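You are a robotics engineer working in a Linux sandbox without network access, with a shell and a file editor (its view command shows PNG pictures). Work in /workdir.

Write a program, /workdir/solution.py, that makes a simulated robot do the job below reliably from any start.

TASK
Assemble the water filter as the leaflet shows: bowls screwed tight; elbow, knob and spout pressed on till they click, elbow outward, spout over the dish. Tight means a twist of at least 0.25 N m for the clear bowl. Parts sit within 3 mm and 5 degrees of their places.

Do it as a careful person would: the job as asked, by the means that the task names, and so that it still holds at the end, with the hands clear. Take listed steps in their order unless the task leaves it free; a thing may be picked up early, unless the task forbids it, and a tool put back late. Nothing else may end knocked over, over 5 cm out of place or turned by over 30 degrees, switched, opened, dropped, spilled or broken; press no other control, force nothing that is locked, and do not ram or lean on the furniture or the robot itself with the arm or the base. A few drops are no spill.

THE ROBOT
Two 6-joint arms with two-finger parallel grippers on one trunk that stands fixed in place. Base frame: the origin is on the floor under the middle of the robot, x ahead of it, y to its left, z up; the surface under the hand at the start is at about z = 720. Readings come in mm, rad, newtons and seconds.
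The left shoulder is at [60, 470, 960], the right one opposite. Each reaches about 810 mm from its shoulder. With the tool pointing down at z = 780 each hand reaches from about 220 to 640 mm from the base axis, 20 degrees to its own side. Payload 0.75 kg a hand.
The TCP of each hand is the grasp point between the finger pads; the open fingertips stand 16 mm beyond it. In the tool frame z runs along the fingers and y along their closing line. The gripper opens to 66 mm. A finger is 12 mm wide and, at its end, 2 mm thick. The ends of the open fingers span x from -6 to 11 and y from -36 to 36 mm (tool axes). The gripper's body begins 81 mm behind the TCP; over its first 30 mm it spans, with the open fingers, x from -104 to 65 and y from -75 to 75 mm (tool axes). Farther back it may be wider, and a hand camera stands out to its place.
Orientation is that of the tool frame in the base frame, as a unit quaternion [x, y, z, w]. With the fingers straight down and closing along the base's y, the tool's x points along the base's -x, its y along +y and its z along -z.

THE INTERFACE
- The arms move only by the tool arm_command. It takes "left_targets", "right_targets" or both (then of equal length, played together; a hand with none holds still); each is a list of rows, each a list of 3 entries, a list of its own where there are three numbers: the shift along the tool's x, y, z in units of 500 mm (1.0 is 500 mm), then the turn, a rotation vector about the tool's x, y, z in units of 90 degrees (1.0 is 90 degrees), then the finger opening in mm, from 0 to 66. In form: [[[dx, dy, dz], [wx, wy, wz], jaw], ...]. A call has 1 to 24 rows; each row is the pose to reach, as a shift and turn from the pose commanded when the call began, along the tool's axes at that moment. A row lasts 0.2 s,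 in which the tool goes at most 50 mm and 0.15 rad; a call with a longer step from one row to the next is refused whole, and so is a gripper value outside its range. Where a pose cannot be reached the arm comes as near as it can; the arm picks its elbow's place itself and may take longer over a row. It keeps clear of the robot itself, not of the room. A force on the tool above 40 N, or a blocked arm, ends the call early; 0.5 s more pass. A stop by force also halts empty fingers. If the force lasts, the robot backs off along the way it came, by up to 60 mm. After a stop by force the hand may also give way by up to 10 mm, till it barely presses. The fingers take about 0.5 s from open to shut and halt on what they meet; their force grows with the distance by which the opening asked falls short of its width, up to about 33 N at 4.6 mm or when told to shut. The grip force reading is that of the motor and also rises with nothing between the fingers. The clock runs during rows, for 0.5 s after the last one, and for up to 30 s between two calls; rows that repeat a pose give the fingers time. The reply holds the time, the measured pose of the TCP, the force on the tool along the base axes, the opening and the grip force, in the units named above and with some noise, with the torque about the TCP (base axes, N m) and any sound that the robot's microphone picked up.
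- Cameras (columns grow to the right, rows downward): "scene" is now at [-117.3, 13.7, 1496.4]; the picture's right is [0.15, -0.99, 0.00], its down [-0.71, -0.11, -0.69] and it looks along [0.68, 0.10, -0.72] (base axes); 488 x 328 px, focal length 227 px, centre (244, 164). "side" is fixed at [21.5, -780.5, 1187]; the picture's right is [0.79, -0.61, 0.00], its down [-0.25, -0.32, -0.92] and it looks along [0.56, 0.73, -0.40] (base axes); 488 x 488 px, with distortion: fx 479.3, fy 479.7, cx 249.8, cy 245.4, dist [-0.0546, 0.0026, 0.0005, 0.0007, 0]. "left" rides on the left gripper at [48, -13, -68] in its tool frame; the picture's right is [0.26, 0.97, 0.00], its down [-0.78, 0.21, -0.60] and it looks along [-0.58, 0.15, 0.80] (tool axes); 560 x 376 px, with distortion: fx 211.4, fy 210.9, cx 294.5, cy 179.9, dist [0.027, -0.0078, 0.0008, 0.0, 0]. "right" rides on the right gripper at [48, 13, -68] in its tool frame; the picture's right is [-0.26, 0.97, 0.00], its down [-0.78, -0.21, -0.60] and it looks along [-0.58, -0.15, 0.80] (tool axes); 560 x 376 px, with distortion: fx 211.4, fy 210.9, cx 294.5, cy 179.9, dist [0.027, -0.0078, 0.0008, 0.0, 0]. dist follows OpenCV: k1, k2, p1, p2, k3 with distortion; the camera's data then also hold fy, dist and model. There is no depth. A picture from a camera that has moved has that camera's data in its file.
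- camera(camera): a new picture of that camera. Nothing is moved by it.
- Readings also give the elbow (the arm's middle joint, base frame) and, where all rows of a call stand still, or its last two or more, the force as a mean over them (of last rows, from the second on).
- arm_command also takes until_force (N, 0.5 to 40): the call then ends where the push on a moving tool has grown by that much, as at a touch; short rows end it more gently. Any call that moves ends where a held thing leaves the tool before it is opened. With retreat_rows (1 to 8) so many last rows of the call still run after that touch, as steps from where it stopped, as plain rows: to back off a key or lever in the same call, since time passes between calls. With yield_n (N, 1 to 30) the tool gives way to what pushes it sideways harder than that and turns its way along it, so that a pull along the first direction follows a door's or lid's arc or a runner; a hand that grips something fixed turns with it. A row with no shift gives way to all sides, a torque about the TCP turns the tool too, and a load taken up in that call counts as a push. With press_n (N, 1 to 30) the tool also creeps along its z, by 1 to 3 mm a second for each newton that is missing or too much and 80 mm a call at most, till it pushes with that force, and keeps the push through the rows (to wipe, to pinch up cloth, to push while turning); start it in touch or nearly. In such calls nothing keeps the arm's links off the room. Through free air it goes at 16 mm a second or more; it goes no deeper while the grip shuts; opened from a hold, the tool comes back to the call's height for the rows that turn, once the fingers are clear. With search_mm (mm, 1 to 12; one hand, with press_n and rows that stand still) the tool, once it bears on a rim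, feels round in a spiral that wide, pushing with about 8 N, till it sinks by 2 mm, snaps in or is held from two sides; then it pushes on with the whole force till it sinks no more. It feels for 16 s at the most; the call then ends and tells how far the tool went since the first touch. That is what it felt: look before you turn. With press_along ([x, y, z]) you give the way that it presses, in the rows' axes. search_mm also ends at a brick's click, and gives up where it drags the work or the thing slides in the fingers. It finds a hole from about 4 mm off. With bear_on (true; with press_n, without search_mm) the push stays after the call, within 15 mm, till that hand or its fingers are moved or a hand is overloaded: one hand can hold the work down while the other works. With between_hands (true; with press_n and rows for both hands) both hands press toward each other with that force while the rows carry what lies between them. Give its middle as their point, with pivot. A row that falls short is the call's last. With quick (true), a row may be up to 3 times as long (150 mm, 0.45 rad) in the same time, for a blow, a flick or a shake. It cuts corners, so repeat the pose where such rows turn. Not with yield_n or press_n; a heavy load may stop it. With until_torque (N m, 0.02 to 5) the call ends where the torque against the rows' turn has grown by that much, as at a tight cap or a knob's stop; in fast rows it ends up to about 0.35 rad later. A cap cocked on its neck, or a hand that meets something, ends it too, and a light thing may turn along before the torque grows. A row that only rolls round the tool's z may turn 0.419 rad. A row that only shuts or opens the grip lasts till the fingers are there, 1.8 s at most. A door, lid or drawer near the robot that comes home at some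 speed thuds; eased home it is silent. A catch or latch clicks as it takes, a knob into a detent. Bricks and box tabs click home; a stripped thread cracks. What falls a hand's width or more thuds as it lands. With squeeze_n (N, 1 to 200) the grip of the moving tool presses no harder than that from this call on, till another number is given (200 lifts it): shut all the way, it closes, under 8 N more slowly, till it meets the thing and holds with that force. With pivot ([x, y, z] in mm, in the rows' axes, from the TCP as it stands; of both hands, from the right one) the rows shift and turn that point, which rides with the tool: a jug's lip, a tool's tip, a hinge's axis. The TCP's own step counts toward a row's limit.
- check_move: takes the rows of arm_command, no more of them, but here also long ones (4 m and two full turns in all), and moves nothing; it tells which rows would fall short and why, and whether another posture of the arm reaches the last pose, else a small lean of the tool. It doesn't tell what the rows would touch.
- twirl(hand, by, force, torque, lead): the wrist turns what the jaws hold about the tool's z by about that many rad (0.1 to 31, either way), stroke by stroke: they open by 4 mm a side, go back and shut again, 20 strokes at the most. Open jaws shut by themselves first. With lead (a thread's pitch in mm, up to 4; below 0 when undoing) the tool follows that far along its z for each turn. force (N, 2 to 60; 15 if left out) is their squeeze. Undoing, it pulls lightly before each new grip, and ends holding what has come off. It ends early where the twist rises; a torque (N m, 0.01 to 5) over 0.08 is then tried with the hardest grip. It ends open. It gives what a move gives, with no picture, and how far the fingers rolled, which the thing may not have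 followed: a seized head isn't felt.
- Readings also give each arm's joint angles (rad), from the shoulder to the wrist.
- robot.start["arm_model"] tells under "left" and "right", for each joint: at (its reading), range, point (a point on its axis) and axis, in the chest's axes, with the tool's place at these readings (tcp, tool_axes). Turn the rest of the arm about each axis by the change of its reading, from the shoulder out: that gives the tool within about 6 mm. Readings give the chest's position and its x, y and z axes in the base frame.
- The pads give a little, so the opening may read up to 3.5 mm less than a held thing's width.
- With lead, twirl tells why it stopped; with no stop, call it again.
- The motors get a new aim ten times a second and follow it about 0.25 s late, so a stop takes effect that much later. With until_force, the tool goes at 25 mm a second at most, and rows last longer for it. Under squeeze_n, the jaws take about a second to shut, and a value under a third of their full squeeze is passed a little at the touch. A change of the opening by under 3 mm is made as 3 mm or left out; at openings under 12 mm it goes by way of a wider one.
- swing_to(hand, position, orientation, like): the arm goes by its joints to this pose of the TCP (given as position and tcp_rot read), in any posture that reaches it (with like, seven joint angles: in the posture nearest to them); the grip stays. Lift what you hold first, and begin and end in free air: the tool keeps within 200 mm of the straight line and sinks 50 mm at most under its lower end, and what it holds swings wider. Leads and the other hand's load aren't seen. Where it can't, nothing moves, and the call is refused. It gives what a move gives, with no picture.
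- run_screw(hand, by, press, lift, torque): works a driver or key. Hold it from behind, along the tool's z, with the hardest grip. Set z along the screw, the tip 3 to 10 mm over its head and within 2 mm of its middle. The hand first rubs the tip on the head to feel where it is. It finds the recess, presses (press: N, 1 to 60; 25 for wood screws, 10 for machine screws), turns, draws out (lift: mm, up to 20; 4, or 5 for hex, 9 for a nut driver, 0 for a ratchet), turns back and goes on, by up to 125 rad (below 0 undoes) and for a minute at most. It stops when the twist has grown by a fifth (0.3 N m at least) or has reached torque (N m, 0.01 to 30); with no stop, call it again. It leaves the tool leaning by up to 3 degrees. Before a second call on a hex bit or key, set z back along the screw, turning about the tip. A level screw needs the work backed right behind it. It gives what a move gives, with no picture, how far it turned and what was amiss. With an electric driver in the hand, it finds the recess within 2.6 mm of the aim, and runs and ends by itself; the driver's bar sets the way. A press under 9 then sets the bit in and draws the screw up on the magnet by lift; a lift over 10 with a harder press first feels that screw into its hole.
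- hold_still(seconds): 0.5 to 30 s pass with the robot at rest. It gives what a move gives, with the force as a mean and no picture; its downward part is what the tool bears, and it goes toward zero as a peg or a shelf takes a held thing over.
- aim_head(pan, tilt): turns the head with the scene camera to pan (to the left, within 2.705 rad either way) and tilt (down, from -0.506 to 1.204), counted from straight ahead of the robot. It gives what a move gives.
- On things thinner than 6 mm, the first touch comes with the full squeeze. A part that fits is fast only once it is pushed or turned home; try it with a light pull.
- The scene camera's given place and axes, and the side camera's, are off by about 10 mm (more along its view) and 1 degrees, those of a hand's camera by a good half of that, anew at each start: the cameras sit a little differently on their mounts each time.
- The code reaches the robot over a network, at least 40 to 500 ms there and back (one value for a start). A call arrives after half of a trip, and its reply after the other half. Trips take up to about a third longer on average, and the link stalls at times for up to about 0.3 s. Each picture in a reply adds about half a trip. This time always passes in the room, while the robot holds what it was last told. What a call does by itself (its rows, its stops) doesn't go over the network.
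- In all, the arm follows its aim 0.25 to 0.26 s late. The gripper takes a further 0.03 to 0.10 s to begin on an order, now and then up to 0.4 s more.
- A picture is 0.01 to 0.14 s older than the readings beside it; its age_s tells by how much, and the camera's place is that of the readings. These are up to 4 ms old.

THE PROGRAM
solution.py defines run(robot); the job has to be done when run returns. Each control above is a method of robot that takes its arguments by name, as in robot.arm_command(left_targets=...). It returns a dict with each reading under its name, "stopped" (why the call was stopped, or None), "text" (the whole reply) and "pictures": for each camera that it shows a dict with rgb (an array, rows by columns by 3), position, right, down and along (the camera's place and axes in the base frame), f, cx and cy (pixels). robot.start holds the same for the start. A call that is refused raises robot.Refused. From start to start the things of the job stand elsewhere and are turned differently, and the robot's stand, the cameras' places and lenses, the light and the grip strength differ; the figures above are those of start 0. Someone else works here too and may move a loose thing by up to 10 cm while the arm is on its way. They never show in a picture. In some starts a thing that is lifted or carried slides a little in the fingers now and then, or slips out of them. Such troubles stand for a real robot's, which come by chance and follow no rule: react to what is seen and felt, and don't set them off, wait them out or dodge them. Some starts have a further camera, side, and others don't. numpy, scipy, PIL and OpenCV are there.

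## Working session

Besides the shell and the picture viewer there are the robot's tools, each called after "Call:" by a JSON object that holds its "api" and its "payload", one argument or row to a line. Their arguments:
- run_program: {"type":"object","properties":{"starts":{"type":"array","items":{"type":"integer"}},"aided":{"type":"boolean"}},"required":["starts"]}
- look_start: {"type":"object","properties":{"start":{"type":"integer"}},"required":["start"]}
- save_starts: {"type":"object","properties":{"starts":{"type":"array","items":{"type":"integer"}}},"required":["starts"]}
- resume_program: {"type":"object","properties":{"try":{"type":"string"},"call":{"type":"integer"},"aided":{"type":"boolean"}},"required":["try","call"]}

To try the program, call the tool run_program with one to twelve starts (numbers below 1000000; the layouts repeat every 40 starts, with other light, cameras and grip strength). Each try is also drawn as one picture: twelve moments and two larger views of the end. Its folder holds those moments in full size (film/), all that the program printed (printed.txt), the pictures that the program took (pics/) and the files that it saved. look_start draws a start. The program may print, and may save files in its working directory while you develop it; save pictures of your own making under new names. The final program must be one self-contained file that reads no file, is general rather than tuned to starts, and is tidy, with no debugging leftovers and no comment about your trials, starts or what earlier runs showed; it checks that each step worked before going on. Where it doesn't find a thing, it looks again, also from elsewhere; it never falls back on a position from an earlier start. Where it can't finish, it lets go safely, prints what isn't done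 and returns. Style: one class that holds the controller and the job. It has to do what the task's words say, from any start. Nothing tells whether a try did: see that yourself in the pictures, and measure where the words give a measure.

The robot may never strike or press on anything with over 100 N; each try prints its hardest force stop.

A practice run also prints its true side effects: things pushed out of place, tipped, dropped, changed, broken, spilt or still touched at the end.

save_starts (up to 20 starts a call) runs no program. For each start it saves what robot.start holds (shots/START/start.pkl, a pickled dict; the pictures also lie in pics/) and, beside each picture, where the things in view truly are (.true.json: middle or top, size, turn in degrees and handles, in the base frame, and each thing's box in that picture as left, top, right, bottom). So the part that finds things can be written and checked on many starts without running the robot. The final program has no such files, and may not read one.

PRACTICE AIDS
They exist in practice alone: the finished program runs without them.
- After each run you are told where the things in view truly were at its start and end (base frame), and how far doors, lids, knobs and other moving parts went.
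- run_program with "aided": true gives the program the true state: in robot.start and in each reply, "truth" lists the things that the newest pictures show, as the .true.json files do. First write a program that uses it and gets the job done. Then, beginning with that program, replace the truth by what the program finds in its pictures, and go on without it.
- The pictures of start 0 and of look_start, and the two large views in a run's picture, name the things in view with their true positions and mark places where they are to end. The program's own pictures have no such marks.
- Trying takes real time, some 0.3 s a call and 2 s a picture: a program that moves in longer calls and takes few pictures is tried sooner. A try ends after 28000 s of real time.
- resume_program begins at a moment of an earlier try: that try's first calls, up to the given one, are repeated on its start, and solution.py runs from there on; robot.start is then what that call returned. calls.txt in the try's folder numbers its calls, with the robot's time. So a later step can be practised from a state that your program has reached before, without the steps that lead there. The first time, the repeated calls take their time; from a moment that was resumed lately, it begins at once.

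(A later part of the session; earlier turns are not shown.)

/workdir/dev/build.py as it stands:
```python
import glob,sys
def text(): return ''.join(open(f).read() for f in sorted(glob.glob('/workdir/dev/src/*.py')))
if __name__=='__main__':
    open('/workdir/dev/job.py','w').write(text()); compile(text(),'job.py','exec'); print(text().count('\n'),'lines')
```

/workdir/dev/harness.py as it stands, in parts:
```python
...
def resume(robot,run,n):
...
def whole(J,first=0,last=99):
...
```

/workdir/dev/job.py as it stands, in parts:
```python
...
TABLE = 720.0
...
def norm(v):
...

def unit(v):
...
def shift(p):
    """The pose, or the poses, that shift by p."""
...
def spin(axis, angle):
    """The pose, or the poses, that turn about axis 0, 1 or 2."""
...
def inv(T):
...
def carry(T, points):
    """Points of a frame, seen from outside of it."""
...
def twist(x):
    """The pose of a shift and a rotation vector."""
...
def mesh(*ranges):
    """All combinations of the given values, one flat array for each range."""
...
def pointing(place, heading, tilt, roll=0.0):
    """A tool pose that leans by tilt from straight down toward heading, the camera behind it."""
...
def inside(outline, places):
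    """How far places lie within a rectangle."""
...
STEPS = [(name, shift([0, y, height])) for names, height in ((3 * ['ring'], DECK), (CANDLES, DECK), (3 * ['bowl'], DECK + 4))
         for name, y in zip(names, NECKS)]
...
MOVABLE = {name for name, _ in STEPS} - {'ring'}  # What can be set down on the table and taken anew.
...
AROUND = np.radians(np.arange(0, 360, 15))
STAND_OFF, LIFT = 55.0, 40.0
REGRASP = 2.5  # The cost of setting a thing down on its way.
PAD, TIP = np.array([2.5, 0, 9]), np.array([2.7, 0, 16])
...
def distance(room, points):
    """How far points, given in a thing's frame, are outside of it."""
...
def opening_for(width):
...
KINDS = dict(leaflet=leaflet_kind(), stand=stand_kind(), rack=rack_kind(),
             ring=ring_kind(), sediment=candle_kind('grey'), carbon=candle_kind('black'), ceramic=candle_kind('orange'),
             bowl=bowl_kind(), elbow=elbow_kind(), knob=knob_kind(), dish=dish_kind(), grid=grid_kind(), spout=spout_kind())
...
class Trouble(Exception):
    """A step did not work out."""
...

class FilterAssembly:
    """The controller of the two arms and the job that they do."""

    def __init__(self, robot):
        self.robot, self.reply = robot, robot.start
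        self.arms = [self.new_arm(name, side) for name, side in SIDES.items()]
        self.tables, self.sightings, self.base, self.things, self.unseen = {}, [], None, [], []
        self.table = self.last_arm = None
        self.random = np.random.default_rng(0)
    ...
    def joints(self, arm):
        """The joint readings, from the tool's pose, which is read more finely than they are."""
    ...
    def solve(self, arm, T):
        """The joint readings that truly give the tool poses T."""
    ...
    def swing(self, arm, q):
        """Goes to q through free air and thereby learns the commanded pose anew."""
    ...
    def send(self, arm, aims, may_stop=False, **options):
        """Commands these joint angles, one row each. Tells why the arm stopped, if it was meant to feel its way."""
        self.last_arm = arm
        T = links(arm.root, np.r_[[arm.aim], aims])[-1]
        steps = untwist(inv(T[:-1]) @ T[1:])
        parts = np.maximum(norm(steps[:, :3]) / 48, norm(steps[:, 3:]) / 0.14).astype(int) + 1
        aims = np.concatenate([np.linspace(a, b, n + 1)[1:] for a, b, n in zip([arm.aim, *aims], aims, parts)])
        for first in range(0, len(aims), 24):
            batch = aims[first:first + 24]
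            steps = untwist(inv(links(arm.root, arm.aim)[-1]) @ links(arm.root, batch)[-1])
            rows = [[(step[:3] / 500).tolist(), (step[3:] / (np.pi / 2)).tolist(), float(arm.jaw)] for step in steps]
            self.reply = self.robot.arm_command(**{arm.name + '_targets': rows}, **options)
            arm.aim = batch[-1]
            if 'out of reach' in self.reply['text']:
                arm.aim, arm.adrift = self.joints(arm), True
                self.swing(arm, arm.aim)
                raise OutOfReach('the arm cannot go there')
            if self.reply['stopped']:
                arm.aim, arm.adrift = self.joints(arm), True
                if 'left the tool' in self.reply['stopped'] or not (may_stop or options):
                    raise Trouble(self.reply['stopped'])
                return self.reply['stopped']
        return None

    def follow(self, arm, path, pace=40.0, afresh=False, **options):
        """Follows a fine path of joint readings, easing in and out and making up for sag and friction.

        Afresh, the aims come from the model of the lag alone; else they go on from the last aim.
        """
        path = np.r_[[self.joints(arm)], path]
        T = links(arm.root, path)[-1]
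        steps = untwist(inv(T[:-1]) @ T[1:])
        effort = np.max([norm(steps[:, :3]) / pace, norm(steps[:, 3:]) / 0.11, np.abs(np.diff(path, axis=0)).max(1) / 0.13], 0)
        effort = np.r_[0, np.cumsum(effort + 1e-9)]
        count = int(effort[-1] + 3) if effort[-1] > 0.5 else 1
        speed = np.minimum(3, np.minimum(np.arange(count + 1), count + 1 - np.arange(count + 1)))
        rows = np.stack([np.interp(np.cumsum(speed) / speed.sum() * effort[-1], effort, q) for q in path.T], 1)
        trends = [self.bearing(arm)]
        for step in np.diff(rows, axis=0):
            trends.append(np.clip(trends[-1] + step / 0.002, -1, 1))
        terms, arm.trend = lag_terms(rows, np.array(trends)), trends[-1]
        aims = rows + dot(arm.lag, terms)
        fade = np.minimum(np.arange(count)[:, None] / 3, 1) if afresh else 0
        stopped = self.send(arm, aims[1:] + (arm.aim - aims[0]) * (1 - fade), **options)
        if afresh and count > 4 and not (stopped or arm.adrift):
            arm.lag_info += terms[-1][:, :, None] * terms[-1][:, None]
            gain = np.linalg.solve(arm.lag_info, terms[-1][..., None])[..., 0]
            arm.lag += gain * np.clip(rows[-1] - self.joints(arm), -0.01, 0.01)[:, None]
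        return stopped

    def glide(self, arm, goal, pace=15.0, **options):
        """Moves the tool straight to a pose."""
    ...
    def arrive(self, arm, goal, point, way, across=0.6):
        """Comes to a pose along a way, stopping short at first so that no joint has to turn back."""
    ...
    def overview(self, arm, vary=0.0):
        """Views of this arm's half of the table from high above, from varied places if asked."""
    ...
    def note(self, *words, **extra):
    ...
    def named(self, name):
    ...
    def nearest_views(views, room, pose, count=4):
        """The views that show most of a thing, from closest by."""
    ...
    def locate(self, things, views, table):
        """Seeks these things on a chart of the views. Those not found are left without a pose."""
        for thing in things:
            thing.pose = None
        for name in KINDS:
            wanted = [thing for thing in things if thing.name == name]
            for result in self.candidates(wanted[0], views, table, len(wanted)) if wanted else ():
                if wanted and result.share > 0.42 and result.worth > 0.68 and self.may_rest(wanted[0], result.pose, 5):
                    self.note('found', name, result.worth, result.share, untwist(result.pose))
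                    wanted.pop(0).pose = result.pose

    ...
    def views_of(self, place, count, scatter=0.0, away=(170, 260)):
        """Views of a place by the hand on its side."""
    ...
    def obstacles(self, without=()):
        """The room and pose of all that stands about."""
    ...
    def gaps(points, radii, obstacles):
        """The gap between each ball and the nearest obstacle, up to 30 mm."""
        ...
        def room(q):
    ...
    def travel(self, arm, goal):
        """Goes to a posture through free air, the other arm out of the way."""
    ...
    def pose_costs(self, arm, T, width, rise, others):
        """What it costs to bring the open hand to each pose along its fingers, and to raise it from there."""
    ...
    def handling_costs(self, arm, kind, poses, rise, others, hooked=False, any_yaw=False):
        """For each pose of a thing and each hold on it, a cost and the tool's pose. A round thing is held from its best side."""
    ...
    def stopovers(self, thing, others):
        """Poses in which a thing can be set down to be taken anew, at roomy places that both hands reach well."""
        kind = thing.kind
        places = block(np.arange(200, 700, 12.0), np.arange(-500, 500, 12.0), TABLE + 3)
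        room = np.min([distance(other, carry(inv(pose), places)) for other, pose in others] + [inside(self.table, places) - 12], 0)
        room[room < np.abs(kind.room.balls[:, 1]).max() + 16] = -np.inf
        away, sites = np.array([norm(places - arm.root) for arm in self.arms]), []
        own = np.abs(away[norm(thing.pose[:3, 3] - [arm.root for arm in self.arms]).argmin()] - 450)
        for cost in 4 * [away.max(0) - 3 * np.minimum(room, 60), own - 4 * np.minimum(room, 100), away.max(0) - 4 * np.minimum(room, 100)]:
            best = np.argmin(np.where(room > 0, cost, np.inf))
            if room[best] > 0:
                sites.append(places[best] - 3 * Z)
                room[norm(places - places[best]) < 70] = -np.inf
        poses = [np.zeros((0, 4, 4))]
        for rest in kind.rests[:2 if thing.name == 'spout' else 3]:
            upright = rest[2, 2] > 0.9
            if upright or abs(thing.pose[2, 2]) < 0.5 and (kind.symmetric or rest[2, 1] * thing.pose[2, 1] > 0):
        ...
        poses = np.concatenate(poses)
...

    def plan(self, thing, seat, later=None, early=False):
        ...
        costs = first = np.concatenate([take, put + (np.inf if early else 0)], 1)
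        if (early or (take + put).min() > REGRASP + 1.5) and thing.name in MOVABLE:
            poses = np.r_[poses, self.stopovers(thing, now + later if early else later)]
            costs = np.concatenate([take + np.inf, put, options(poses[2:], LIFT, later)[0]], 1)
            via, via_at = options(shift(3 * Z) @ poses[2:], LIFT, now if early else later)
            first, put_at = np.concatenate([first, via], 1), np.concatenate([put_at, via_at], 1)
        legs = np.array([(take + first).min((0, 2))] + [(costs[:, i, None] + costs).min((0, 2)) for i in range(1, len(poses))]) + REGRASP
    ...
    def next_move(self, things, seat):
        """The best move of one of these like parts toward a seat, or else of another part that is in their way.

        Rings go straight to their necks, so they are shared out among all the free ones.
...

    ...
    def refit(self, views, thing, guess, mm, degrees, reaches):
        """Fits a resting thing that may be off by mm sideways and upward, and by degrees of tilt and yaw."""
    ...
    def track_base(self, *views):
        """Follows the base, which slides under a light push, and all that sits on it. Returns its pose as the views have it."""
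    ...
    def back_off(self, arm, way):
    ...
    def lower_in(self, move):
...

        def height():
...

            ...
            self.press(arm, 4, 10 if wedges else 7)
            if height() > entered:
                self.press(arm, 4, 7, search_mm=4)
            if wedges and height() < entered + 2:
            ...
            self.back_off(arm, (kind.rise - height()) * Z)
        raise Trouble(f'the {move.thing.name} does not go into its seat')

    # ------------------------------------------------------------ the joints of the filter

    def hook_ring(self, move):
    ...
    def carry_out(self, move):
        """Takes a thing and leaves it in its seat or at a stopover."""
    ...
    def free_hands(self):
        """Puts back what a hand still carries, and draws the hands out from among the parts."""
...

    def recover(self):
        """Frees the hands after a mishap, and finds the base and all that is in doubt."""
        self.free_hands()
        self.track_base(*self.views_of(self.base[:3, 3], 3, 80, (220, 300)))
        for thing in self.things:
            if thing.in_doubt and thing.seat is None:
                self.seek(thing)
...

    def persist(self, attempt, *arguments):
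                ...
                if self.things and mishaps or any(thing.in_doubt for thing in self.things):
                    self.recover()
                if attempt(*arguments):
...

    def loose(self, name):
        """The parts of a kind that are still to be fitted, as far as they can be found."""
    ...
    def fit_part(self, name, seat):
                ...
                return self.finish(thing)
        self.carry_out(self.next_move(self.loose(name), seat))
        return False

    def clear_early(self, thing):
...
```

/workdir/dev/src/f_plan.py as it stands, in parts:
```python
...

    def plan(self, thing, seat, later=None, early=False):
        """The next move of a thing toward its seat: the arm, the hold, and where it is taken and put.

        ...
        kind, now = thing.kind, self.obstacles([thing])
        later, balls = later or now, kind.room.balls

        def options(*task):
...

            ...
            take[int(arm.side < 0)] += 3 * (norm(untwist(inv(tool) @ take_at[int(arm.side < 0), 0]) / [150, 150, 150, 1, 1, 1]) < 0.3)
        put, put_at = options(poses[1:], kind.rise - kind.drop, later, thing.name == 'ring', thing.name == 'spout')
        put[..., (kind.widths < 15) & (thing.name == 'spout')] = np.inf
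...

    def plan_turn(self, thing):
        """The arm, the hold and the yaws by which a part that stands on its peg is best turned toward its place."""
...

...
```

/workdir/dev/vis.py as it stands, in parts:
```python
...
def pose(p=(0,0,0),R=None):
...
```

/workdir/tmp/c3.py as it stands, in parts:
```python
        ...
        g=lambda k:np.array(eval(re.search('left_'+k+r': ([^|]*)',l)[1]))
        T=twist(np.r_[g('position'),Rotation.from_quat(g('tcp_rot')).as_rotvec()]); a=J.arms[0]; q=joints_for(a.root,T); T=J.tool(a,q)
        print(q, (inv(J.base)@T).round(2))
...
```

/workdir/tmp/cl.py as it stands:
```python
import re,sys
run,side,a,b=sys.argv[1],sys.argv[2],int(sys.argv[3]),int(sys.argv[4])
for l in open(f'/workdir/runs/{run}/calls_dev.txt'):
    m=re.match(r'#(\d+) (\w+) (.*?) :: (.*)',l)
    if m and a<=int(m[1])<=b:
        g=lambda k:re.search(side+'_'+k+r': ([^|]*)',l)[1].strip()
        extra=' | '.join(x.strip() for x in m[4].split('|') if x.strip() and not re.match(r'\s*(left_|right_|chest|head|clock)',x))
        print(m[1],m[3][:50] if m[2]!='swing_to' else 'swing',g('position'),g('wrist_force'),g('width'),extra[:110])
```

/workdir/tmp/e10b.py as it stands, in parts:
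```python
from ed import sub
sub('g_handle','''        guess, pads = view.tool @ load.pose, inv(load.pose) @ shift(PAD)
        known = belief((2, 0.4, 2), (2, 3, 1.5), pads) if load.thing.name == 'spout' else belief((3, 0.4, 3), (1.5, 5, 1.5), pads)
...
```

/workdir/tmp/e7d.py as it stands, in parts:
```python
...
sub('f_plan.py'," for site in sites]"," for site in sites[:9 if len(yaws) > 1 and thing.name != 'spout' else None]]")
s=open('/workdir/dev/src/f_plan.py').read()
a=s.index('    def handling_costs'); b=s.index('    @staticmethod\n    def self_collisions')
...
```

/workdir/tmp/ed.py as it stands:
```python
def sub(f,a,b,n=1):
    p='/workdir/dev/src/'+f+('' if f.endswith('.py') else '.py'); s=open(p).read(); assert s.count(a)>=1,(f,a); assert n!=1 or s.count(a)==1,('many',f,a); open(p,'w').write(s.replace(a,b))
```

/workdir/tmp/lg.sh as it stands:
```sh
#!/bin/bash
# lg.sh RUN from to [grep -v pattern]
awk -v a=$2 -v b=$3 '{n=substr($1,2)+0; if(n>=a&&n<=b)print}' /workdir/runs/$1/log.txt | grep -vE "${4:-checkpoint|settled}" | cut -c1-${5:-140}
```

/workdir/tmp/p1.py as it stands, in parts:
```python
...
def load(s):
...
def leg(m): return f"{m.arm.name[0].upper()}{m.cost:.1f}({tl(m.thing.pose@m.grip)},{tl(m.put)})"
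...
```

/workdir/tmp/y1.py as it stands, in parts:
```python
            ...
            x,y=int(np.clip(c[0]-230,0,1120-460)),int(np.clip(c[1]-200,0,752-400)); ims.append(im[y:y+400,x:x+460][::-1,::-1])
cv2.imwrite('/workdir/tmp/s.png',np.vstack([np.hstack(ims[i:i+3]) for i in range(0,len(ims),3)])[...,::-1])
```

```bash
cd /workdir/tmp && cat > e10c.py <<'EOF'
from ed import sub
# ring stopovers
sub('f_plan','''        for rest in kind.rests[:2 if thing.name == 'spout' else 3]:''','''        for rest in kind.rests[:dict(ring=1, spout=2).get(thing.name, 3)]:''')
sub('f_plan','''        if (early or (take + put).min() > REGRASP + 1.5) and thing.name in MOVABLE:
            poses = np.r_[poses, self.stopovers(thing, now + later if early else later)]
            costs = np.concatenate([take + np.inf, put, options(poses[2:], LIFT, later)[0]], 1)
            via, via_at = options(shift(3 * Z) @ poses[2:], LIFT, now if early else later)
''','''        flat = thing.name == 'ring'  # Taken off the table, it has the fingertips graze.
        if early or (take + put).min() > (12 if flat else REGRASP + 1.5):
            poses = np.r_[poses, self.stopovers(thing, now + later if early else later)]
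            retake = options(shift(4 * flat * Z) @ poses[2:], LIFT, later)[0] + 8 * flat
            costs = np.concatenate([take + np.inf, put, retake], 1)
            via, via_at = options(shift((3 + flat) * Z) @ poses[2:], LIFT, now if early else later)
''')
sub('f_plan','''        for thing in things:
            thing.in_doubt = True
        raise Trouble(f'no hand can bring the {name} to its seat')
''','''        return None

    def plan_shove(self, thing):
        """How the shut fingertips best push a thing along the table to where it is easier to take."""
        kind, others, middle = thing.kind, self.obstacles([thing]), carry(thing.pose, thing.kind.middle)
        axis = thing.pose[:3, 0 if abs(thing.pose[2, 2]) > 0.7 else 2]
        heading, length = mesh(np.arctan2(axis[1], axis[0]) + AROUND[::2], (35, 70, 110, 160))
        ways = spin(2, heading)[:, :3, 0] * length[:, None]
        balls, ends = kind.room.balls, shift(ways) @ thing.pose
        raised = shift(np.linspace(0, 1, 9)[:, None, None] * ways + 30 * Z) @ thing.pose
        gap = self.gaps(carry(raised, balls[:, :3]), balls[:, 3], [(room, shift(30 * Z) @ pose) for room, pose in others]).min(-1)
        free = (gap > np.minimum(gap[0] - 2, 2)).all(0) & (inside(self.table, carry(ends, balls[:, :3])) > 30).all(1)
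        take = np.min([self.handling_costs(arm, kind, shift(2 * Z) @ ends, LIFT, others)[0].min(1) for arm in self.arms], 0)
        worth = np.where(free, take + length / 60 + 2 * np.abs(np.sin(heading - heading[0])), np.inf)
        turns = pointing(np.zeros(3), *np.radians(mesh(range(0, 360, 30), range(0, 61, 15), range(0, 360, 45))))
        for way in ways[[index for index in np.argsort(worth) if np.isfinite(worth[index])]]:
            behind = np.r_[middle[:2], TABLE + 9] - np.arange(120)[:, None] * unit(way)
            near = np.flatnonzero(distance(kind.room, carry(inv(thing.pose), behind + (middle[2] - TABLE - 9) * Z)) < 14)
            starts, options = shift(behind[near.max(initial=0)]) @ turns @ shift(-TIP), []
            for arm in self.arms:
                cost = self.pose_costs(arm, starts, -11.5, LIFT, self.obstacles())
                for share in (0.5, 1):
                    cost = np.maximum(cost, self.pose_costs(arm, shift(share * (way + 8 * unit(way))) @ starts, -11.5, LIFT, others))
                options.append(NS(cost=cost.min(), thing=thing, arm=arm, start=starts[cost.argmin()], way=way))
            shove = min(options, key=lambda option: option.cost)
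            if shove.cost < 8:
                return shove
        return None
''')
sub('g_handle','''    # ------------------------------------------------------------ the joints of the filter
''','''    def shove(self, things):
        """Pushes one of these parts out of a place where no hand can take it."""
        for thing in things:
            thing.in_doubt = True
        for shove in filter(None, map(self.plan_shove, things)):
            arm, start, way = shove.arm, shove.start, shove.way
            self.note('shove', shove.thing.name, arm.name, shove.cost, start[:3, 3], way)
            arm.jaw = 0.0
            self.travel(arm, self.solve(arm, start @ shift(-STAND_OFF * Z)))
            self.arrive(arm, start, TIP, start[:3, 2], 2)
            self.glide(arm, shift(way + 8 * unit(way)) @ start, 8, until_force=12)
            shove.thing.pose = shift(way) @ shove.thing.pose
            self.back_off(arm, -10 * unit(way) - STAND_OFF * start[:3, 2])
            return
        raise Trouble(f'no hand can bring the {things[0].name} to its seat')

    # ------------------------------------------------------------ the joints of the filter
''')
sub('g_handle','''        self.carry_out(self.next_move(self.loose(name), seat))
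        return False
''','''        things = self.loose(name)
        move = self.next_move(things, seat)
        if move:
            self.carry_out(move)
        else:
            self.shove(things)
        return False
''')
sub('f_plan','''        """The best move of one of these like parts toward a seat, or else of another part that is in their way.
''','''        """The best move, if any, of one of these like parts toward a seat, or else of another part that is in their way.
''')
EOF
python3 e10c.py && cd .. && python3 dev/build.py && cat > tmp/p6.py <<'EOF'
import sys; sys.path.insert(0,'/workdir/tmp')
from p1 import *
def st(run,n):
    J=job.FilterAssembly.__new__(job.FilterAssembly); J.__dict__.update(pickle.load(open(f'/workdir/runs/{run}/state{n}.pkl','rb')))
    for t in J.things:
        t.kind=KINDS[t.name]
        if t.seat is not None: t.seat=min((s for n,s in STEPS if n==t.name),key=lambda s:norm((s-t.seat).ravel()))
    return J
if __name__=='__main__':
    J=st('041_start202',314); t=J.named('ceramic')[0]; t.pose=twist(np.array([508.8,-42.3,738.6,-1.23,1.19,1.23])); t0=time.time()
    print(J.next_move([t],STEPS[5][1]),time.time()-t0); s=J.plan_shove(t); print(s and (s.arm.name,s.cost,s.way,s.start),time.time()-t0)
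    if s:
        t.pose=shift(s.way)@t.pose; print(leg(J.next_move([t],STEPS[5][1])))
    J=st('041_start1008',214); t=J.loose('ring')[0]; t.pose=twist(np.array([375.9,131.8,720.2,0,-0.08,0])); t0=time.time()
    m=J.next_move([t],STEPS[2][1]); print(m and (leg(m),m.stopover),time.time()-t0)
EOF
python3 tmp/p6.py
```

```text
1888 lines
None 3.9691812992095947
None 6.631359577178955
None 1.8570232391357422
```

```bash
cd /workdir && cat > tmp/p7.py <<'EOF'
import sys; sys.path.insert(0,'/workdir/tmp')
from p6 import *
J=st('041_start1008',214); t=J.loose('ring')[0]; t.pose=twist(np.array([375.9,131.8,720.2,0,-0.08,0]))
print(J.base[:3,3],[ (x.name,x.seat[:3,3]) for x in J.things if x.seat is not None])
now=J.obstacles([t]); k=t.kind
for a in J.arms:
    for g in (2,4,6): print(a.name,g,J.handling_costs(a,k,np.array([shift(g*Z)@t.pose]),40,now)[0].round(1))
    print(a.name,'put',J.handling_costs(a,k,np.array([shift(19*Z)@J.base@STEPS[2][1]]),12,now,True)[0].round(1))
S=J.stopovers(t,now); print(S[:,:3,3])
for a in J.arms: print(a.name,J.handling_costs(a,k,shift(4*Z)@S,40,now)[0].min(1).round(1))
J=st('041_start202',314); t=J.named('ceramic')[0]; t.pose=twist(np.array([508.8,-42.3,738.6,-1.23,1.19,1.23])); print(J.base[:3,3],J.named('leaflet')[0].pose[:3,3])
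others=J.obstacles([t]); ways=np.array([(0,y,0) for y in (-160,-110,-70,70,110,160,220)]+[(30,0,0)])
for a in J.arms: print(a.name,J.handling_costs(a,t.kind,shift(ways+2*Z)@t.pose,40,others)[0].min(1).round(1))
EOF
python3 tmp/p7.py
```

```text
[524.84 -46.23 720.  ] [('ring', array([ 0. , 46.5, 27.5])), ('ring', array([  0. , 133.7,  27.5]))]
left 2 [[inf inf inf inf inf inf 2.  inf inf inf inf inf inf inf inf inf inf inf inf 2.2 inf inf inf inf inf inf]]
left 4 [[inf inf inf 2.9 1.7 1.1 0.9 1.2 1.6 2.9 inf inf inf inf inf inf 4.4 1.6 1.3 1.2 1.4 2.  2.7 inf inf inf]]
left 6 [[inf inf 4.8 1.3 0.8 0.7 0.6 0.7 0.9 1.9 2.7 inf inf inf inf 2.8 2.4 0.9 0.8 0.9 1.1 1.2 1.6 2.3 inf inf]]
left put [[inf inf inf inf inf inf inf inf inf inf inf inf inf inf inf inf inf inf inf inf inf inf inf inf inf inf]]
right 2 [[inf inf inf inf inf inf inf inf inf inf inf inf inf inf inf inf inf inf inf inf inf inf inf inf inf inf]]
right 4 [[inf inf inf 4.5 inf inf inf inf inf inf inf inf inf inf inf inf inf inf inf inf inf inf inf inf inf inf]]
right 6 [[inf inf 3.3 3.9 inf inf inf inf inf inf inf inf inf inf inf inf inf inf inf inf inf inf 3.4 2.9 inf inf]]
right put [[inf inf 1.  0.9 0.9 1.2 inf 0.6 0.7 0.9 1.2 inf inf inf inf 1.  0.9 0.9 1.3 inf 0.6 0.7 0.9 1.2 inf inf]]
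[[ 392.  160.  720.]
 [ 572.  496.  720.]
 [ 512. -344.  720.]
 [ 560.  232.  720.]
 [ 488.  352.  720.]
 [ 500. -500.  720.]
 [ 692.  280.  720.]
 [ 668.  496.  720.]
 [ 488. -416.  720.]
 [ 404.  496.  720.]
 [ 668.  424.  720.]
 [ 404. -500.  720.]]
left [1.5 1.5 inf 1.5 1.5 inf inf 2.8 inf 1.5 3.1 inf]
right [inf inf 1.4 inf inf 1.4 inf inf 1.4 inf inf 1.4]
[428.63 -94.37 720.  ] [598.4  -15.01 721.48]
left [inf inf inf inf 0.5 0.4 inf 1. ]
right [inf inf inf inf inf inf inf inf]
```

```bash
cd /workdir && cat > tmp/p7.py <<'EOF'
import sys; sys.path.insert(0,'/workdir/tmp')
from p6 import *
J=st('041_start202',314); t=J.named('ceramic')[0]; t.pose=twist(np.array([508.8,-42.3,738.6,-1.23,1.19,1.23])); print(t.pose.round(2))
others=J.obstacles([t])
turns = pointing(np.zeros(3), *np.radians(mesh(range(0, 360, 30), range(0, 76, 15), range(0, 360, 45))))
for z in (9,20):
  for y in (-56,-20,20,50,70):
    T=shift([508.8,y,720+z])@turns@shift(-TIP)
    print(z,y,[(a.name,np.isfinite(c).sum(),c.min().round(1)) for a in J.arms for c in [J.pose_costs(a,T,-11.5,LIFT,J.obstacles() if y==-56 else others)]])
for y in (-20,0,20,40):
    T=shift([483,y,752])@turns@shift(-TIP); print(y,[(a.name,np.isfinite(c).sum(),c.min().round(1)) for a in J.arms for c in [J.pose_costs(a,T,-11.5,LIFT,J.obstacles())]])
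EOF
python3 tmp/p7.py
```

```text
[[  0.    -1.    -0.03 508.8 ]
 [  0.    -0.03   1.   -42.3 ]
 [ -1.    -0.     0.   738.6 ]
 [  0.     0.     0.     1.  ]]
9 -56 [('left', np.int64(0), np.float64(inf)), ('right', np.int64(9), np.float64(0.5))]
9 -20 [('left', np.int64(0), np.float64(inf)), ('right', np.int64(4), np.float64(1.2))]
9 20 [('left', np.int64(3), np.float64(1.0)), ('right', np.int64(0), np.float64(inf))]
9 50 [('left', np.int64(15), np.float64(0.5)), ('right', np.int64(0), np.float64(inf))]
9 70 [('left', np.int64(29), np.float64(0.4)), ('right', np.int64(0), np.float64(inf))]
20 -56 [('left', np.int64(0), np.float64(inf)), ('right', np.int64(17), np.float64(0.4))]
20 -20 [('left', np.int64(1), np.float64(2.2)), ('right', np.int64(7), np.float64(0.7))]
20 20 [('left', np.int64(7), np.float64(0.6)), ('right', np.int64(1), np.float64(2.4))]
20 50 [('left', np.int64(22), np.float64(0.3)), ('right', np.int64(0), np.float64(inf))]
20 70 [('left', np.int64(44), np.float64(0.3)), ('right', np.int64(0), np.float64(inf))]
-20 [('left', np.int64(0), np.float64(inf)), ('right', np.int64(0), np.float64(inf))]
0 [('left', np.int64(0), np.float64(inf)), ('right', np.int64(0), np.float64(inf))]
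20 [('left', np.int64(2), np.float64(2.3)), ('right', np.int64(0), np.float64(inf))]
40 [('left', np.int64(12), np.float64(1.3)), ('right', np.int64(0), np.float64(inf))]
```

```bash
cd /workdir/tmp && cat > e10d.py <<'EOF'
from ed import sub
sub('f_plan','''        for rest in kind.rests[:dict(ring=1, spout=2).get(thing.name, 3)]:''','''        for rest in kind.rests[:2 if thing.name == 'spout' else 3]:''')
sub('f_plan','''        flat = thing.name == 'ring'  # Taken off the table, it has the fingertips graze.
        if early or (take + put).min() > (12 if flat else REGRASP + 1.5):
            poses = np.r_[poses, self.stopovers(thing, now + later if early else later)]
            retake = options(shift(4 * flat * Z) @ poses[2:], LIFT, later)[0] + 8 * flat
            costs = np.concatenate([take + np.inf, put, retake], 1)
            via, via_at = options(shift((3 + flat) * Z) @ poses[2:], LIFT, now if early else later)
''','''        if early or (take + put).min() > (12 if ring else REGRASP + 1.5):
            poses = np.r_[poses, self.rack_places(thing) if ring else self.stopovers(thing, now + later if early else later)]
            costs = np.concatenate([take + np.inf, put, options(poses[2:], LIFT, later)[0] + 8 * ring], 1)
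            via, via_at = options(shift(3 * Z) @ poses[2:], LIFT, now if early else later)
''')
sub('f_plan','''        later, balls = later or now, kind.room.balls
''','''        later, balls, ring = later or now, kind.room.balls, thing.name == 'ring'
''')
sub('f_plan','''later, thing.name == 'ring', thing.name == 'spout')''','''later, ring, thing.name == 'spout')''')
sub('f_plan','''    def plan(self, thing, seat, later=None, early=False):''','''    def rack_places(self, ring):
        """The free places on the rack, where a ring can be set down to be taken anew."""
        taken = [other.pose[:3, 3] for other in self.named('ring') if other is not ring and other.pose is not None]
        poses = [rack.pose @ shift([0, y, 12]) for rack in self.named('rack') if rack.pose is not None for y in range(-90, 91, 20)]
        return np.reshape([pose for pose in poses if all(norm(pose[:3, 3] - place) > 64 for place in taken)], (-1, 4, 4))

    def plan(self, thing, seat, later=None, early=False):''')
a=open('/workdir/dev/src/f_plan.py').read(); a=a[a.index('        for way in ways[[index'):a.index('    def plan_turn')]
sub('f_plan',a,'''        for way in (ways[index] for index in np.argsort(worth) if np.isfinite(worth[index])):
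            behind = middle - np.arange(120)[:, None] * unit(way)
            tip = behind[np.flatnonzero(distance(kind.room, carry(inv(thing.pose), behind)) < 14).max(initial=0)]
            starts, options = shift([*tip[:2], np.clip(tip[2], TABLE + 7, TABLE + 19)]) @ turns @ shift(-TIP), []
            for arm in self.arms:
                cost = self.pose_costs(arm, starts, 0, LIFT, self.obstacles())
                for length in np.arange(norm(way), 30, -20)[::-1]:
                    part = length * unit(way)
                    cost = np.maximum(cost, self.pose_costs(arm, shift(part) @ starts, 0, LIFT, others))
                    options.append(NS(cost=cost.min() + norm(way - part) / 20, thing=thing, arm=arm, way=part,
                                      start=starts[cost.argmin()]))
            shove = min(options, key=lambda option: option.cost)
            if shove.cost < 10:
                return shove
        return None

''')
sub('f_plan','''        """How the shut fingertips best push a thing along the table to where it is easier to take."""''','''        """How the fingertips best push a thing along the table, toward where it is easier to take."""''')
sub('g_handle','''            arm.jaw = 0.0
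            self.travel(arm, self.solve(arm, start @ shift(-STAND_OFF * Z)))
            self.arrive(arm, start, TIP, start[:3, 2], 2)
            self.glide(arm, shift(way + 8 * unit(way)) @ start, 8, until_force=12)
''','''            arm.jaw = opening_for(0)
            self.travel(arm, self.solve(arm, start @ shift(-STAND_OFF * Z)))
            self.arrive(arm, start, TIP, start[:3, 2], 2)
            self.glide(arm, shift(way) @ start, 8, until_force=12)
''')
sub('f_plan',"(35, 70, 110, 160))","(40, 80, 120, 160))")
EOF
python3 e10d.py && cd .. && python3 dev/build.py && cat >> tmp/p6.py <<'EOF'
EOF
python3 - <<'EOF'
import sys; sys.path.insert(0,'/workdir/tmp')
from p6 import *
J=st('041_start202',314); t=J.named('ceramic')[0]; t.pose=twist(np.array([508.8,-42.3,738.6,-1.23,1.19,1.23])); t0=time.time()
for k in range(4):
    m=J.next_move([t],STEPS[5][1])
    if m: print(leg(m)); break
    s=J.plan_shove(t); print(s and (s.arm.name,s.cost,s.way,s.start[:3,3],tl(s.start)),time.time()-t0)
    t.pose=shift(s.way-8*unit(s.way))@t.pose
J=st('041_start1008',214); t=J.loose('ring')[0]; t.pose=twist(np.array([375.9,131.8,720.2,0,-0.08,0])); t0=time.time()
m=J.next_move([t],STEPS[2][1]); print(m and (leg(m),m.stopover),time.time()-t0)
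EOF
```

```text
1894 lines
('right', np.float64(4.852866766680168), array([-1.18, 39.98,  0.  ]), array([511.11, -65.45, 751.66]), 30) 5.422055244445801
L10.4(64,30)
('L15.0(5,1)', array([[ -1.  ,   0.01,  -0.  , 414.84],
       [ -0.01,  -1.  ,  -0.01,  20.11],
       [ -0.  ,  -0.01,   1.  , 732.1 ],
       [  0.  ,   0.  ,   0.  ,   1.  ]])) 0.5835015773773193
```

```bash
cd /workdir/tmp && cat > e10e.py <<'EOF'
from ed import sub
sub('d_robot','''class FilterAssembly:''','''class Blocked(Trouble):
    """The hand or its load met something unforeseen."""


class FilterAssembly:''')
sub('d_robot','''                if 'left the tool' in self.reply['stopped'] or not (may_stop or options):
                    raise Trouble(self.reply['stopped'])
''','''                if 'left the tool' in self.reply['stopped']:
                    raise Trouble('the load has slipped out of the fingers')
                if not (may_stop or options):
                    raise Blocked(self.reply['stopped'])
''')
sub('g_handle','''            if height() > entered:
''','''            if entered < height() < kind.mouth + 14:
''')
sub('g_handle','''        raise Trouble(f'the {move.thing.name} does not go into its seat')''','''        raise Blocked(f'the {move.thing.name} does not go into its seat')''')
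sub('g_handle','''    def recover(self):
        """Frees the hands after a mishap, and finds the base and all that is in doubt."""
        self.free_hands()
        self.track_base(*self.views_of(self.base[:3, 3], 3, 80, (220, 300)))
        for thing in self.things:
''','''    def review(self):
        """Looks over the table, and puts in doubt each loose part that does not show where it was."""
        views = [view for arm in self.arms for view in self.overview(arm, 1.0)]
        for thing in self.things:
            if thing.name in dict(STEPS) and thing.seat is None and thing.pose is not None:
                near = self.nearest_views(views, thing.kind.room, thing.pose)
                thing.in_doubt |= self.refit(near, thing, thing.pose, (3, 1.5), (1.5, 3), (4, 3, 2)).share < 0.42

    def recover(self, mishaps):
        """Frees the hands after a mishap, and finds the base and all that is in doubt."""
        self.free_hands()
        self.track_base(*self.views_of(self.base[:3, 3], 3, 80, (220, 300)))
        if mishaps and isinstance(mishaps[-1], Blocked):
            self.review()
        for thing in self.things:
''')
sub('g_handle','''                    self.recover()''','''                    self.recover(mishaps)''')
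EOF
python3 e10e.py && cd .. && python3 dev/build.py && cat > solution.py <<'EOF'
import sys; sys.path.insert(0,'/workdir/dev')
from harness import *
@guarded
def run(robot):
    n=int(os.getcwd().split('start')[-1])
    if n==202:
        J=resume(robot,'041_start202',314); J.robot.n=338; t=J.named('ceramic')[0]; t.pose=twist(np.array([508.8,-42.3,738.6,-1.23,1.19,1.23])); t.in_doubt=True
        for a in J.arms: a.adrift=True; a.aim=J.joints(a); J.swing(a,a.aim)
        J.recover([Blocked()]); whole(J,5,6)
    else:
        J=resume(robot,'041_start1008',214); t=J.loose('ring')[0]; t.pose=twist(np.array([375.9,131.8,720.2,0,-0.08,0])); whole(J,2,3)
EOF
grep -n "" runs/041_start202/calls.txt | sed -n '345,375p' | cut -c1-120; grep -n "" runs/041_start1008/calls.txt | sed -n '212,217p' | cut -c1-120;  sed -n 1,3p runs/041_start1008/calls.txt | cut -c1-200; sh tmp/lg.sh 041_start1008 100 215 'settled|hook|base|close|held|raised'
```

```text
1910 lines
345:345 558.1 s camera
346:346 562.7 s arm_command
347:347 562.8 s camera
348:348 568.3 s arm_command
349:349 570.0 s arm_command
350:350 570.1 s camera
351:351 577.9 s arm_command
352:352 578.8 s swing_to
353:353 581.8 s arm_command
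354:354 581.9 s camera
355:355 585.7 s arm_command
356:356 585.8 s camera
357:357 589.7 s arm_command
358:358 589.8 s camera
359:359 595.4 s arm_command
360:360 596.3 s swing_to
361:361 599.7 s arm_command
362:362 599.8 s camera
363:363 602.5 s arm_command
364:364 602.6 s camera
365:365 608.1 s arm_command
366:366 609.2 s arm_command
367:367 609.4 s camera
368:368 611.7 s arm_command
369:369 611.8 s camera
370:370 620.8 s arm_command
371:371 621.6 s swing_to
372:372 624.5 s arm_command
373:373 624.5 s camera
374:374 627.5 s arm_command
375:375 627.6 s camera
212:212 330.4 s arm_command
213:213 332.2 s arm_command
214:214 332.3 s camera
215:215 333.9 s arm_command
216:216 335.5 s arm_command
217:217 336.4 s swing_to
1 1.7 s swing_to
2 3.6 s swing_to
3 3.7 s camera
#101 gripped [34.3] [32.5]
#112 checkpoint cleared
#112 move ring left 1.84 10.29 15.57 4 True
#121 gripped [3.7] [33.0]
#126 trouble forced drop of ring
#148 found ring 1.41 0.91 [376.0 132.0 721.1 -0.06 -0.06 -0.04]
#148 move ring left 1.87 13.01 15.57 4 True
#156 gripped [3.2] [32.7]
#176 inspect ring 1.00 36 [0.02 0.61 -0.29 -0.25 -0.14 -0.00]
#176 checkpoint step 1
#176 move ring right 2.54 40.42 41.47 4 True
#188 gripped [2.10] [33.7]
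#206 inspect ring 1.00 14 [-0.24 0.94 0.28 0.21 0.05 -0.00]
#214 inspect ring 0.82 104 [-0.29 0.39 -0.39 0.49 -0.06 -0.00]
#214 checkpoint step 2
#214 trouble no hand can bring the ring to its seat
```

Call:
{"api": "resume_program", "payload": {
  "try": "041_start202",
  "call": 338,
  "aided": true
}}

```text
start 202: the program ran to its end; ended at 987 s after 199 calls; force stops 0; side effects: none; picture: runs/042_start202/film.png
truly, at the start (base frame, mm): red seal ring middle [316.0, 31.0, 734.0], turned -93.0 degrees; sediment candle middle [530.0, -62.0, 767.0], turned -148.0 degrees; red seal ring middle [314.0, -60.0, 734.0], turned -90.0 degrees; carbon candle middle [304.0, 406.0, 767.0], turned -122.0 degrees; red seal ring middle [314.0, -147.0, 734.0], turned -90.0 degrees; ceramic candle middle [551.0, 84.0, 767.0], turned 8.0 degrees; drip dish middle [440.0, -420.0, 732.0], turned 25.0 degrees; drip grid middle [319.0, -253.0, 727.0], turned -66.0 degrees; clear bowl middle [437.0, 223.0, 748.0], turned -122.0 degrees; clear bowl middle [647.0, 314.0, 748.0], turned 17.0 degrees; clear bowl middle [406.0, 397.0, 748.0], turned -37.0 degrees; blue inlet elbow middle [588.0, -284.0, 729.0], turned 14.0 degrees; green knob middle [664.0, -325.0, 730.0], turned -92.0 degrees; chrome spout middle [584.0, -469.0, 730.0], turned -33.0 degrees; filter base middle [425.0, -98.0, 746.0], turned -90.0 degrees
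truly, at the end (base frame, mm): red seal ring middle [424.0, 36.0, 750.0], turned 34.0 degrees; sediment candle middle [424.0, 37.0, 795.0], turned -138.0 degrees; red seal ring middle [424.0, -138.0, 750.0], turned -54.0 degrees; carbon candle middle [425.0, -51.0, 795.0], turned 53.0 degrees; red seal ring middle [424.0, -49.0, 750.0], turned -63.0 degrees; ceramic candle middle [502.0, -60.0, 739.0], turned 180.0 degrees; drip dish middle [440.0, -420.0, 732.0], turned 25.0 degrees; drip grid middle [319.0, -253.0, 727.0], turned -66.0 degrees; clear bowl middle [437.0, 223.0, 748.0], turned -122.0 degrees; clear bowl middle [647.0, 314.0, 748.0], turned 17.0 degrees; clear bowl middle [406.0, 397.0, 748.0], turned -37.0 degrees; blue inlet elbow middle [318.0, 194.0, 737.0], turned 179.0 degrees; green knob middle [664.0, -325.0, 730.0], turned -92.0 degrees; chrome spout middle [584.0, -469.0, 730.0], turned -33.0 degrees
Mishap: no hand can bring the ceramic to its seat.
Mishap: no hand can bring the ceramic to its seat.
Mishap: no hand can bring the ceramic to its seat.
Mishap: no hand can bring the ceramic to its seat.
Mishap: no hand can bring the ceramic to its seat.
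Mishap: no hand can bring the ceramic to its seat.
GAVE UP no hand can bring the ceramic to its seat
calls 532 real 333s cpu 67s sim 970.8 mem 187
```

Call:
{"api": "resume_program", "payload": {
  "try": "041_start1008",
  "call": 214,
  "aided": true
}}

```text
start 1008: the program ran to its end; ended at 411 s after 55 calls; force stops 0; side effects: none; picture: runs/043_start1008/film.png
truly, at the start (base frame, mm): red seal ring middle [414.0, 86.0, 734.0], turned -89.0 degrees; sediment candle middle [678.0, 348.0, 767.0], turned 137.0 degrees; red seal ring middle [415.0, -20.0, 734.0], turned -95.0 degrees; carbon candle middle [389.0, 338.0, 767.0], turned -148.0 degrees; red seal ring middle [414.0, -97.0, 734.0], turned -90.0 degrees; ceramic candle middle [632.0, 240.0, 767.0], turned -27.0 degrees; drip dish middle [415.0, -253.0, 732.0], turned 170.0 degrees; drip grid middle [410.0, -424.0, 727.0], turned -177.0 degrees; clear bowl middle [586.0, 363.0, 748.0], turned 85.0 degrees; clear bowl middle [456.0, 435.0, 748.0], turned 30.0 degrees; clear bowl middle [453.0, 242.0, 748.0], turned -154.0 degrees; blue inlet elbow middle [518.0, -360.0, 729.0], turned -72.0 degrees; green knob middle [561.0, -429.0, 730.0], turned -121.0 degrees; chrome spout middle [654.0, -413.0, 735.0], turned 166.0 degrees; filter base middle [525.0, -48.0, 746.0], turned -90.0 degrees; leaflet middle [739.0, -40.0, 853.0], turned -90.0 degrees
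truly, at the end (base frame, mm): red seal ring middle [525.0, -89.0, 750.0], turned 46.0 degrees; sediment candle middle [678.0, 348.0, 767.0], turned 137.0 degrees; red seal ring middle [525.0, 86.0, 750.0], turned -144.0 degrees; carbon candle middle [389.0, 338.0, 767.0], turned -148.0 degrees; red seal ring middle [525.0, -1.0, 750.0], turned -3.0 degrees; ceramic candle middle [632.0, 240.0, 767.0], turned -27.0 degrees; drip dish middle [415.0, -253.0, 732.0], turned 170.0 degrees; drip grid middle [410.0, -424.0, 727.0], turned -177.0 degrees; clear bowl middle [586.0, 363.0, 748.0], turned 85.0 degrees; clear bowl middle [456.0, 435.0, 748.0], turned 30.0 degrees; clear bowl middle [453.0, 242.0, 748.0], turned -154.0 degrees; blue inlet elbow middle [413.0, -330.0, 729.0], turned 0.0 degrees; green knob middle [561.0, -429.0, 730.0], turned -121.0 degrees; chrome spout middle [654.0, -413.0, 735.0], turned 166.0 degrees
calls 262 real 77s cpu 3s sim 401.1 mem 112
```

```bash
cd /workdir; grep -v settled runs/042_start202/log.txt | cut -c1-150 | head -30; python3 tmp/cl.py 042_start202 left 380 420 | cut -c1-170 | head -40
```

```text
#346 base 0.96 621 [1.15 -0.81 0.20 0.11 -0.09 0.04]
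#397 found ceramic 0.98 0.75 [508.8 -42.4 738.4 -1.24 1.19 1.24]
#397 shove ceramic right 4.88 [511.2 -65.5 751.3] [-1.51 40.0 0.00]
#415 base 0.90 690 [-0.12 0.79 0.07 0.15 0.00 0.09]
#427 found ceramic 1.01 0.79 [501.4 83.6 738.8 1.16 1.24 -1.15]
#427 shove ceramic left 4.49 [502.4 106.8 751.6] [7.2 -99.7 0.00]
#445 base 0.91 636 [-0.04 -0.28 -0.27 0.15 -0.07 0.02]
#453 found ceramic 1.06 0.71 [506.8 -7.9 738.1 1.21 1.23 -1.19]
#453 trouble no hand can bring the ceramic to its seat
#460 base 0.94 739 [0.11 -0.43 0.19 0.16 0.01 -0.04]
#470 found ceramic 1.15 0.82 [506.3 -9.5 738.6 1.21 1.22 -1.20]
#470 trouble no hand can bring the ceramic to its seat
#477 base 0.91 664 [0.31 0.52 -0.07 0.20 -0.11 -0.05]
#487 found ceramic 1.07 0.78 [506.7 -9.5 737.9 1.21 1.21 -1.21]
#487 trouble no hand can bring the ceramic to its seat
#493 base 0.92 668 [-0.33 -0.03 -0.45 0.29 -0.09 0.13]
#502 found ceramic 1.03 0.68 [506.4 -9.7 737.9 1.21 1.20 -1.22]
#502 trouble no hand can bring the ceramic to its seat
#508 base 0.88 643 [0.08 0.07 -0.32 0.11 -0.07 -0.10]
#517 found ceramic 1.09 0.73 [506.9 -8.9 737.5 1.21 1.21 -1.21]
#517 trouble no hand can bring the ceramic to its seat
#523 base 0.92 768 [0.23 -0.20 -0.04 0.26 -0.05 0.07]
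#532 found ceramic 1.14 0.77 [506.6 -9.6 738.5 1.21 1.21 -1.21]
#532 trouble no hand can bring the ceramic to its seat
381 {'right_targets': 10} [356.4, 514.9, 1028.2] [-0.4, -0.3, -0.4] 66.0 right joints allow a turn about the tool's z of: [2.269, -3.665]
383 {'right_targets': 7} [356.4, 514.9, 1028.3] [-0.2, -0.4, -0.1] 66.0 right joints allow a turn about the tool's z of: [2.793, -3.142]
385 {'right_targets': 7} [356.5, 514.9, 1028.3] [0.0, -0.2, 0.0] 66.0 right joints allow a turn about the tool's z of: [3.142, -2.967]
387 {'right_targets': 6} [356.5, 514.9, 1028.6] [-0.1, -0.1, -0.7] 66.0 right joints allow a turn about the tool's z of: [2.967, -2.967]
388 swing [356.5, 514.9, 1028.6] [0.4, -0.1, -0.1] 66.0 
389 {'left_targets': 14} [449.3, 89.9, 992.7] [-3.7, 4.1, -1.1] 66.0 left joints allow a turn about the tool's z of: [3.142, -2.793]
391 {'left_targets': 17} [572.3, 159.5, 949.4] [-8.7, 1.9, -0.9] 66.0 left joints allow a turn about the tool's z of: [1.222, -4.712]
393 {'left_targets': 24} [421.6, -33.8, 913.2] [-1.8, 3.6, -0.4] 66.0 left joints allow a turn about the tool's z of: [4.189, -1.745]
394 {'left_targets': 3} [403.1, -50.2, 920.4] [-2.3, 9.1, -0.1] 66.0 left joints allow a turn about the tool's z of: [4.538, -1.396]
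396 {'left_targets': 13} [332.4, 87.2, 915.9] [1.1, -4.2, -0.8] 66.0 left joints allow a turn about the tool's z of: [4.887, -1.047]
398 {'left_targets': 17} [356.8, 513.9, 1028.9] [0.6, 0.1, -1.2] 66.0 left joints allow a turn about the tool's z of: [2.967, -2.967]
399 swing [356.8, 513.8, 1029.1] [0.1, 0.6, 0.3] 66.0 
400 {'right_targets': 15} [356.8, 513.9, 1029.0] [0.4, -1.3, 0.5] 66.0 right joints allow a turn about the tool's z of: [1.92, -4.014]
401 {'right_targets': 9} [356.8, 514.0, 1029.0] [-0.9, -0.4, 0.0] 66.0 right joints allow a turn about the tool's z of: [1.92, -4.014]
402 {'right_targets': 1} [356.8, 514.0, 1029.0] [1.1, -0.5, 0.6] 66.0 right joints allow a turn about the tool's z of: [1.92, -4.014]
403 {'right_targets': 7, 'until_force': 12} [356.8, 514.0, 1028.9] [-0.1, -0.6, -0.1] 66.0 right joints allow a turn about the tool's z of: [1.745, -4.189]
404 {'right_targets': 7} [356.8, 514.1, 1028.9] [-0.6, -0.7, 0.5] 66.0 right joints allow a turn about the tool's z of: [1.92, -4.189]
405 swing [356.8, 514.1, 1028.9] [-1.1, -0.9, 0.5] 66.0 
406 {'right_targets': 1} [356.8, 514.1, 1028.9] [0.1, -0.1, 0.1] 66.0 right joints allow a turn about the tool's z of: [1.92, -4.189]
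407 {'right_targets': 5} [356.8, 514.2, 1028.9] [-0.1, 0.6, -0.3] 66.0 right joints allow a turn about the tool's z of: [1.92, -4.189]
408 swing [356.8, 514.2, 1028.9] [0.0, 0.5, -0.1] 66.0 
409 {'right_targets': 17} [356.8, 514.2, 1028.9] [0.7, 0.0, 0.3] 66.0 right joints allow a turn about the tool's z of: [2.967, -2.967]
411 {'right_targets': 16} [356.8, 514.3, 1028.8] [0.1, -0.3, 0.1] 66.0 right joints allow a turn about the tool's z of: [1.222, -4.712]
413 {'right_targets': 24} [356.8, 514.4, 1028.8] [-0.1, -0.5, 0.4] 66.0 right joints allow a turn about the tool's z of: [4.189, -1.92]
414 {'right_targets': 1} [356.8, 514.4, 1028.8] [-0.2, 0.4, -0.2] 66.0 right joints allow a turn about the tool's z of: [4.189, -1.745]
416 {'right_targets': 13} [356.8, 514.4, 1028.8] [0.3, -0.3, 0.0] 66.0 right joints allow a turn about the tool's z of: [2.967, -2.967]
417 swing [356.8, 514.4, 1028.8] [0.7, -0.1, 0.2] 66.0 
418 {'left_targets': 14} [417.8, 70.4, 975.6] [-3.3, 3.3, -1.6] 66.0 left joints allow a turn about the tool's z of: [2.793, -3.142]
420 {'left_targets': 18} [333.1, 159.8, 940.7] [2.7, -3.2, -0.8] 66.0 left joints allow a turn about the tool's z of: [4.887, -1.222]
```

```bash
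cd /workdir && cat > tmp/c4.py <<'EOF'
import sys,glob,json; sys.path.insert(0,'/workdir/dev')
from harness import *
P=sorted(glob.glob('/workdir/runs/042_start202/pics/*.png'),key=lambda p:int(os.path.basename(p).split('_')[0]))
out=[]
for p in P[-45:]:
    c=json.load(open(p[:-3]+'json')); im=cv2.imread(p); c['rgb']=im[...,::-1]
    h=cv2.cvtColor(im,cv2.COLOR_BGR2HSV); m=((h[...,0]>7)&(h[...,0]<15)&(h[...,1]>175)&(h[...,2]>70)).astype(np.uint8)
    n,l,s,ce=cv2.connectedComponentsWithStats(m)
    if n<2: continue
    k=1+s[1:,4].argmax()
    if s[k,4]<500: continue
    x,y=ce[k].astype(int); im=np.pad(im,((50,50),(50,50),(0,0)))[y:y+100,x:x+100]
    im=cv2.resize(im,None,fx=2.5,fy=2.5,interpolation=cv2.INTER_CUBIC)[::-1,::-1].copy(); cv2.putText(im,str(np.round(c['position'][:2])),(3,14),0,.45,(0,255,255)); out.append((c['position'][1],im))
out.sort(key=lambda o:o[0]); ims=[o[1] for o in out[:6]+out[-6:]]
cv2.imwrite('/workdir/tmp/s.png',np.vstack([np.hstack(ims[:6]),np.hstack(ims[6:])]))
EOF
python3 tmp/c4.py
```

```text
Traceback (most recent call last):
  File "/workdir/tmp/c4.py", line 15, in <module>
    cv2.imwrite('/workdir/tmp/s.png',np.vstack([np.hstack(ims[:6]),np.hstack(ims[6:])]))
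                                                ~~~~~~~~~^^^^^^^^^
ValueError: need at least one array to concatenate
```

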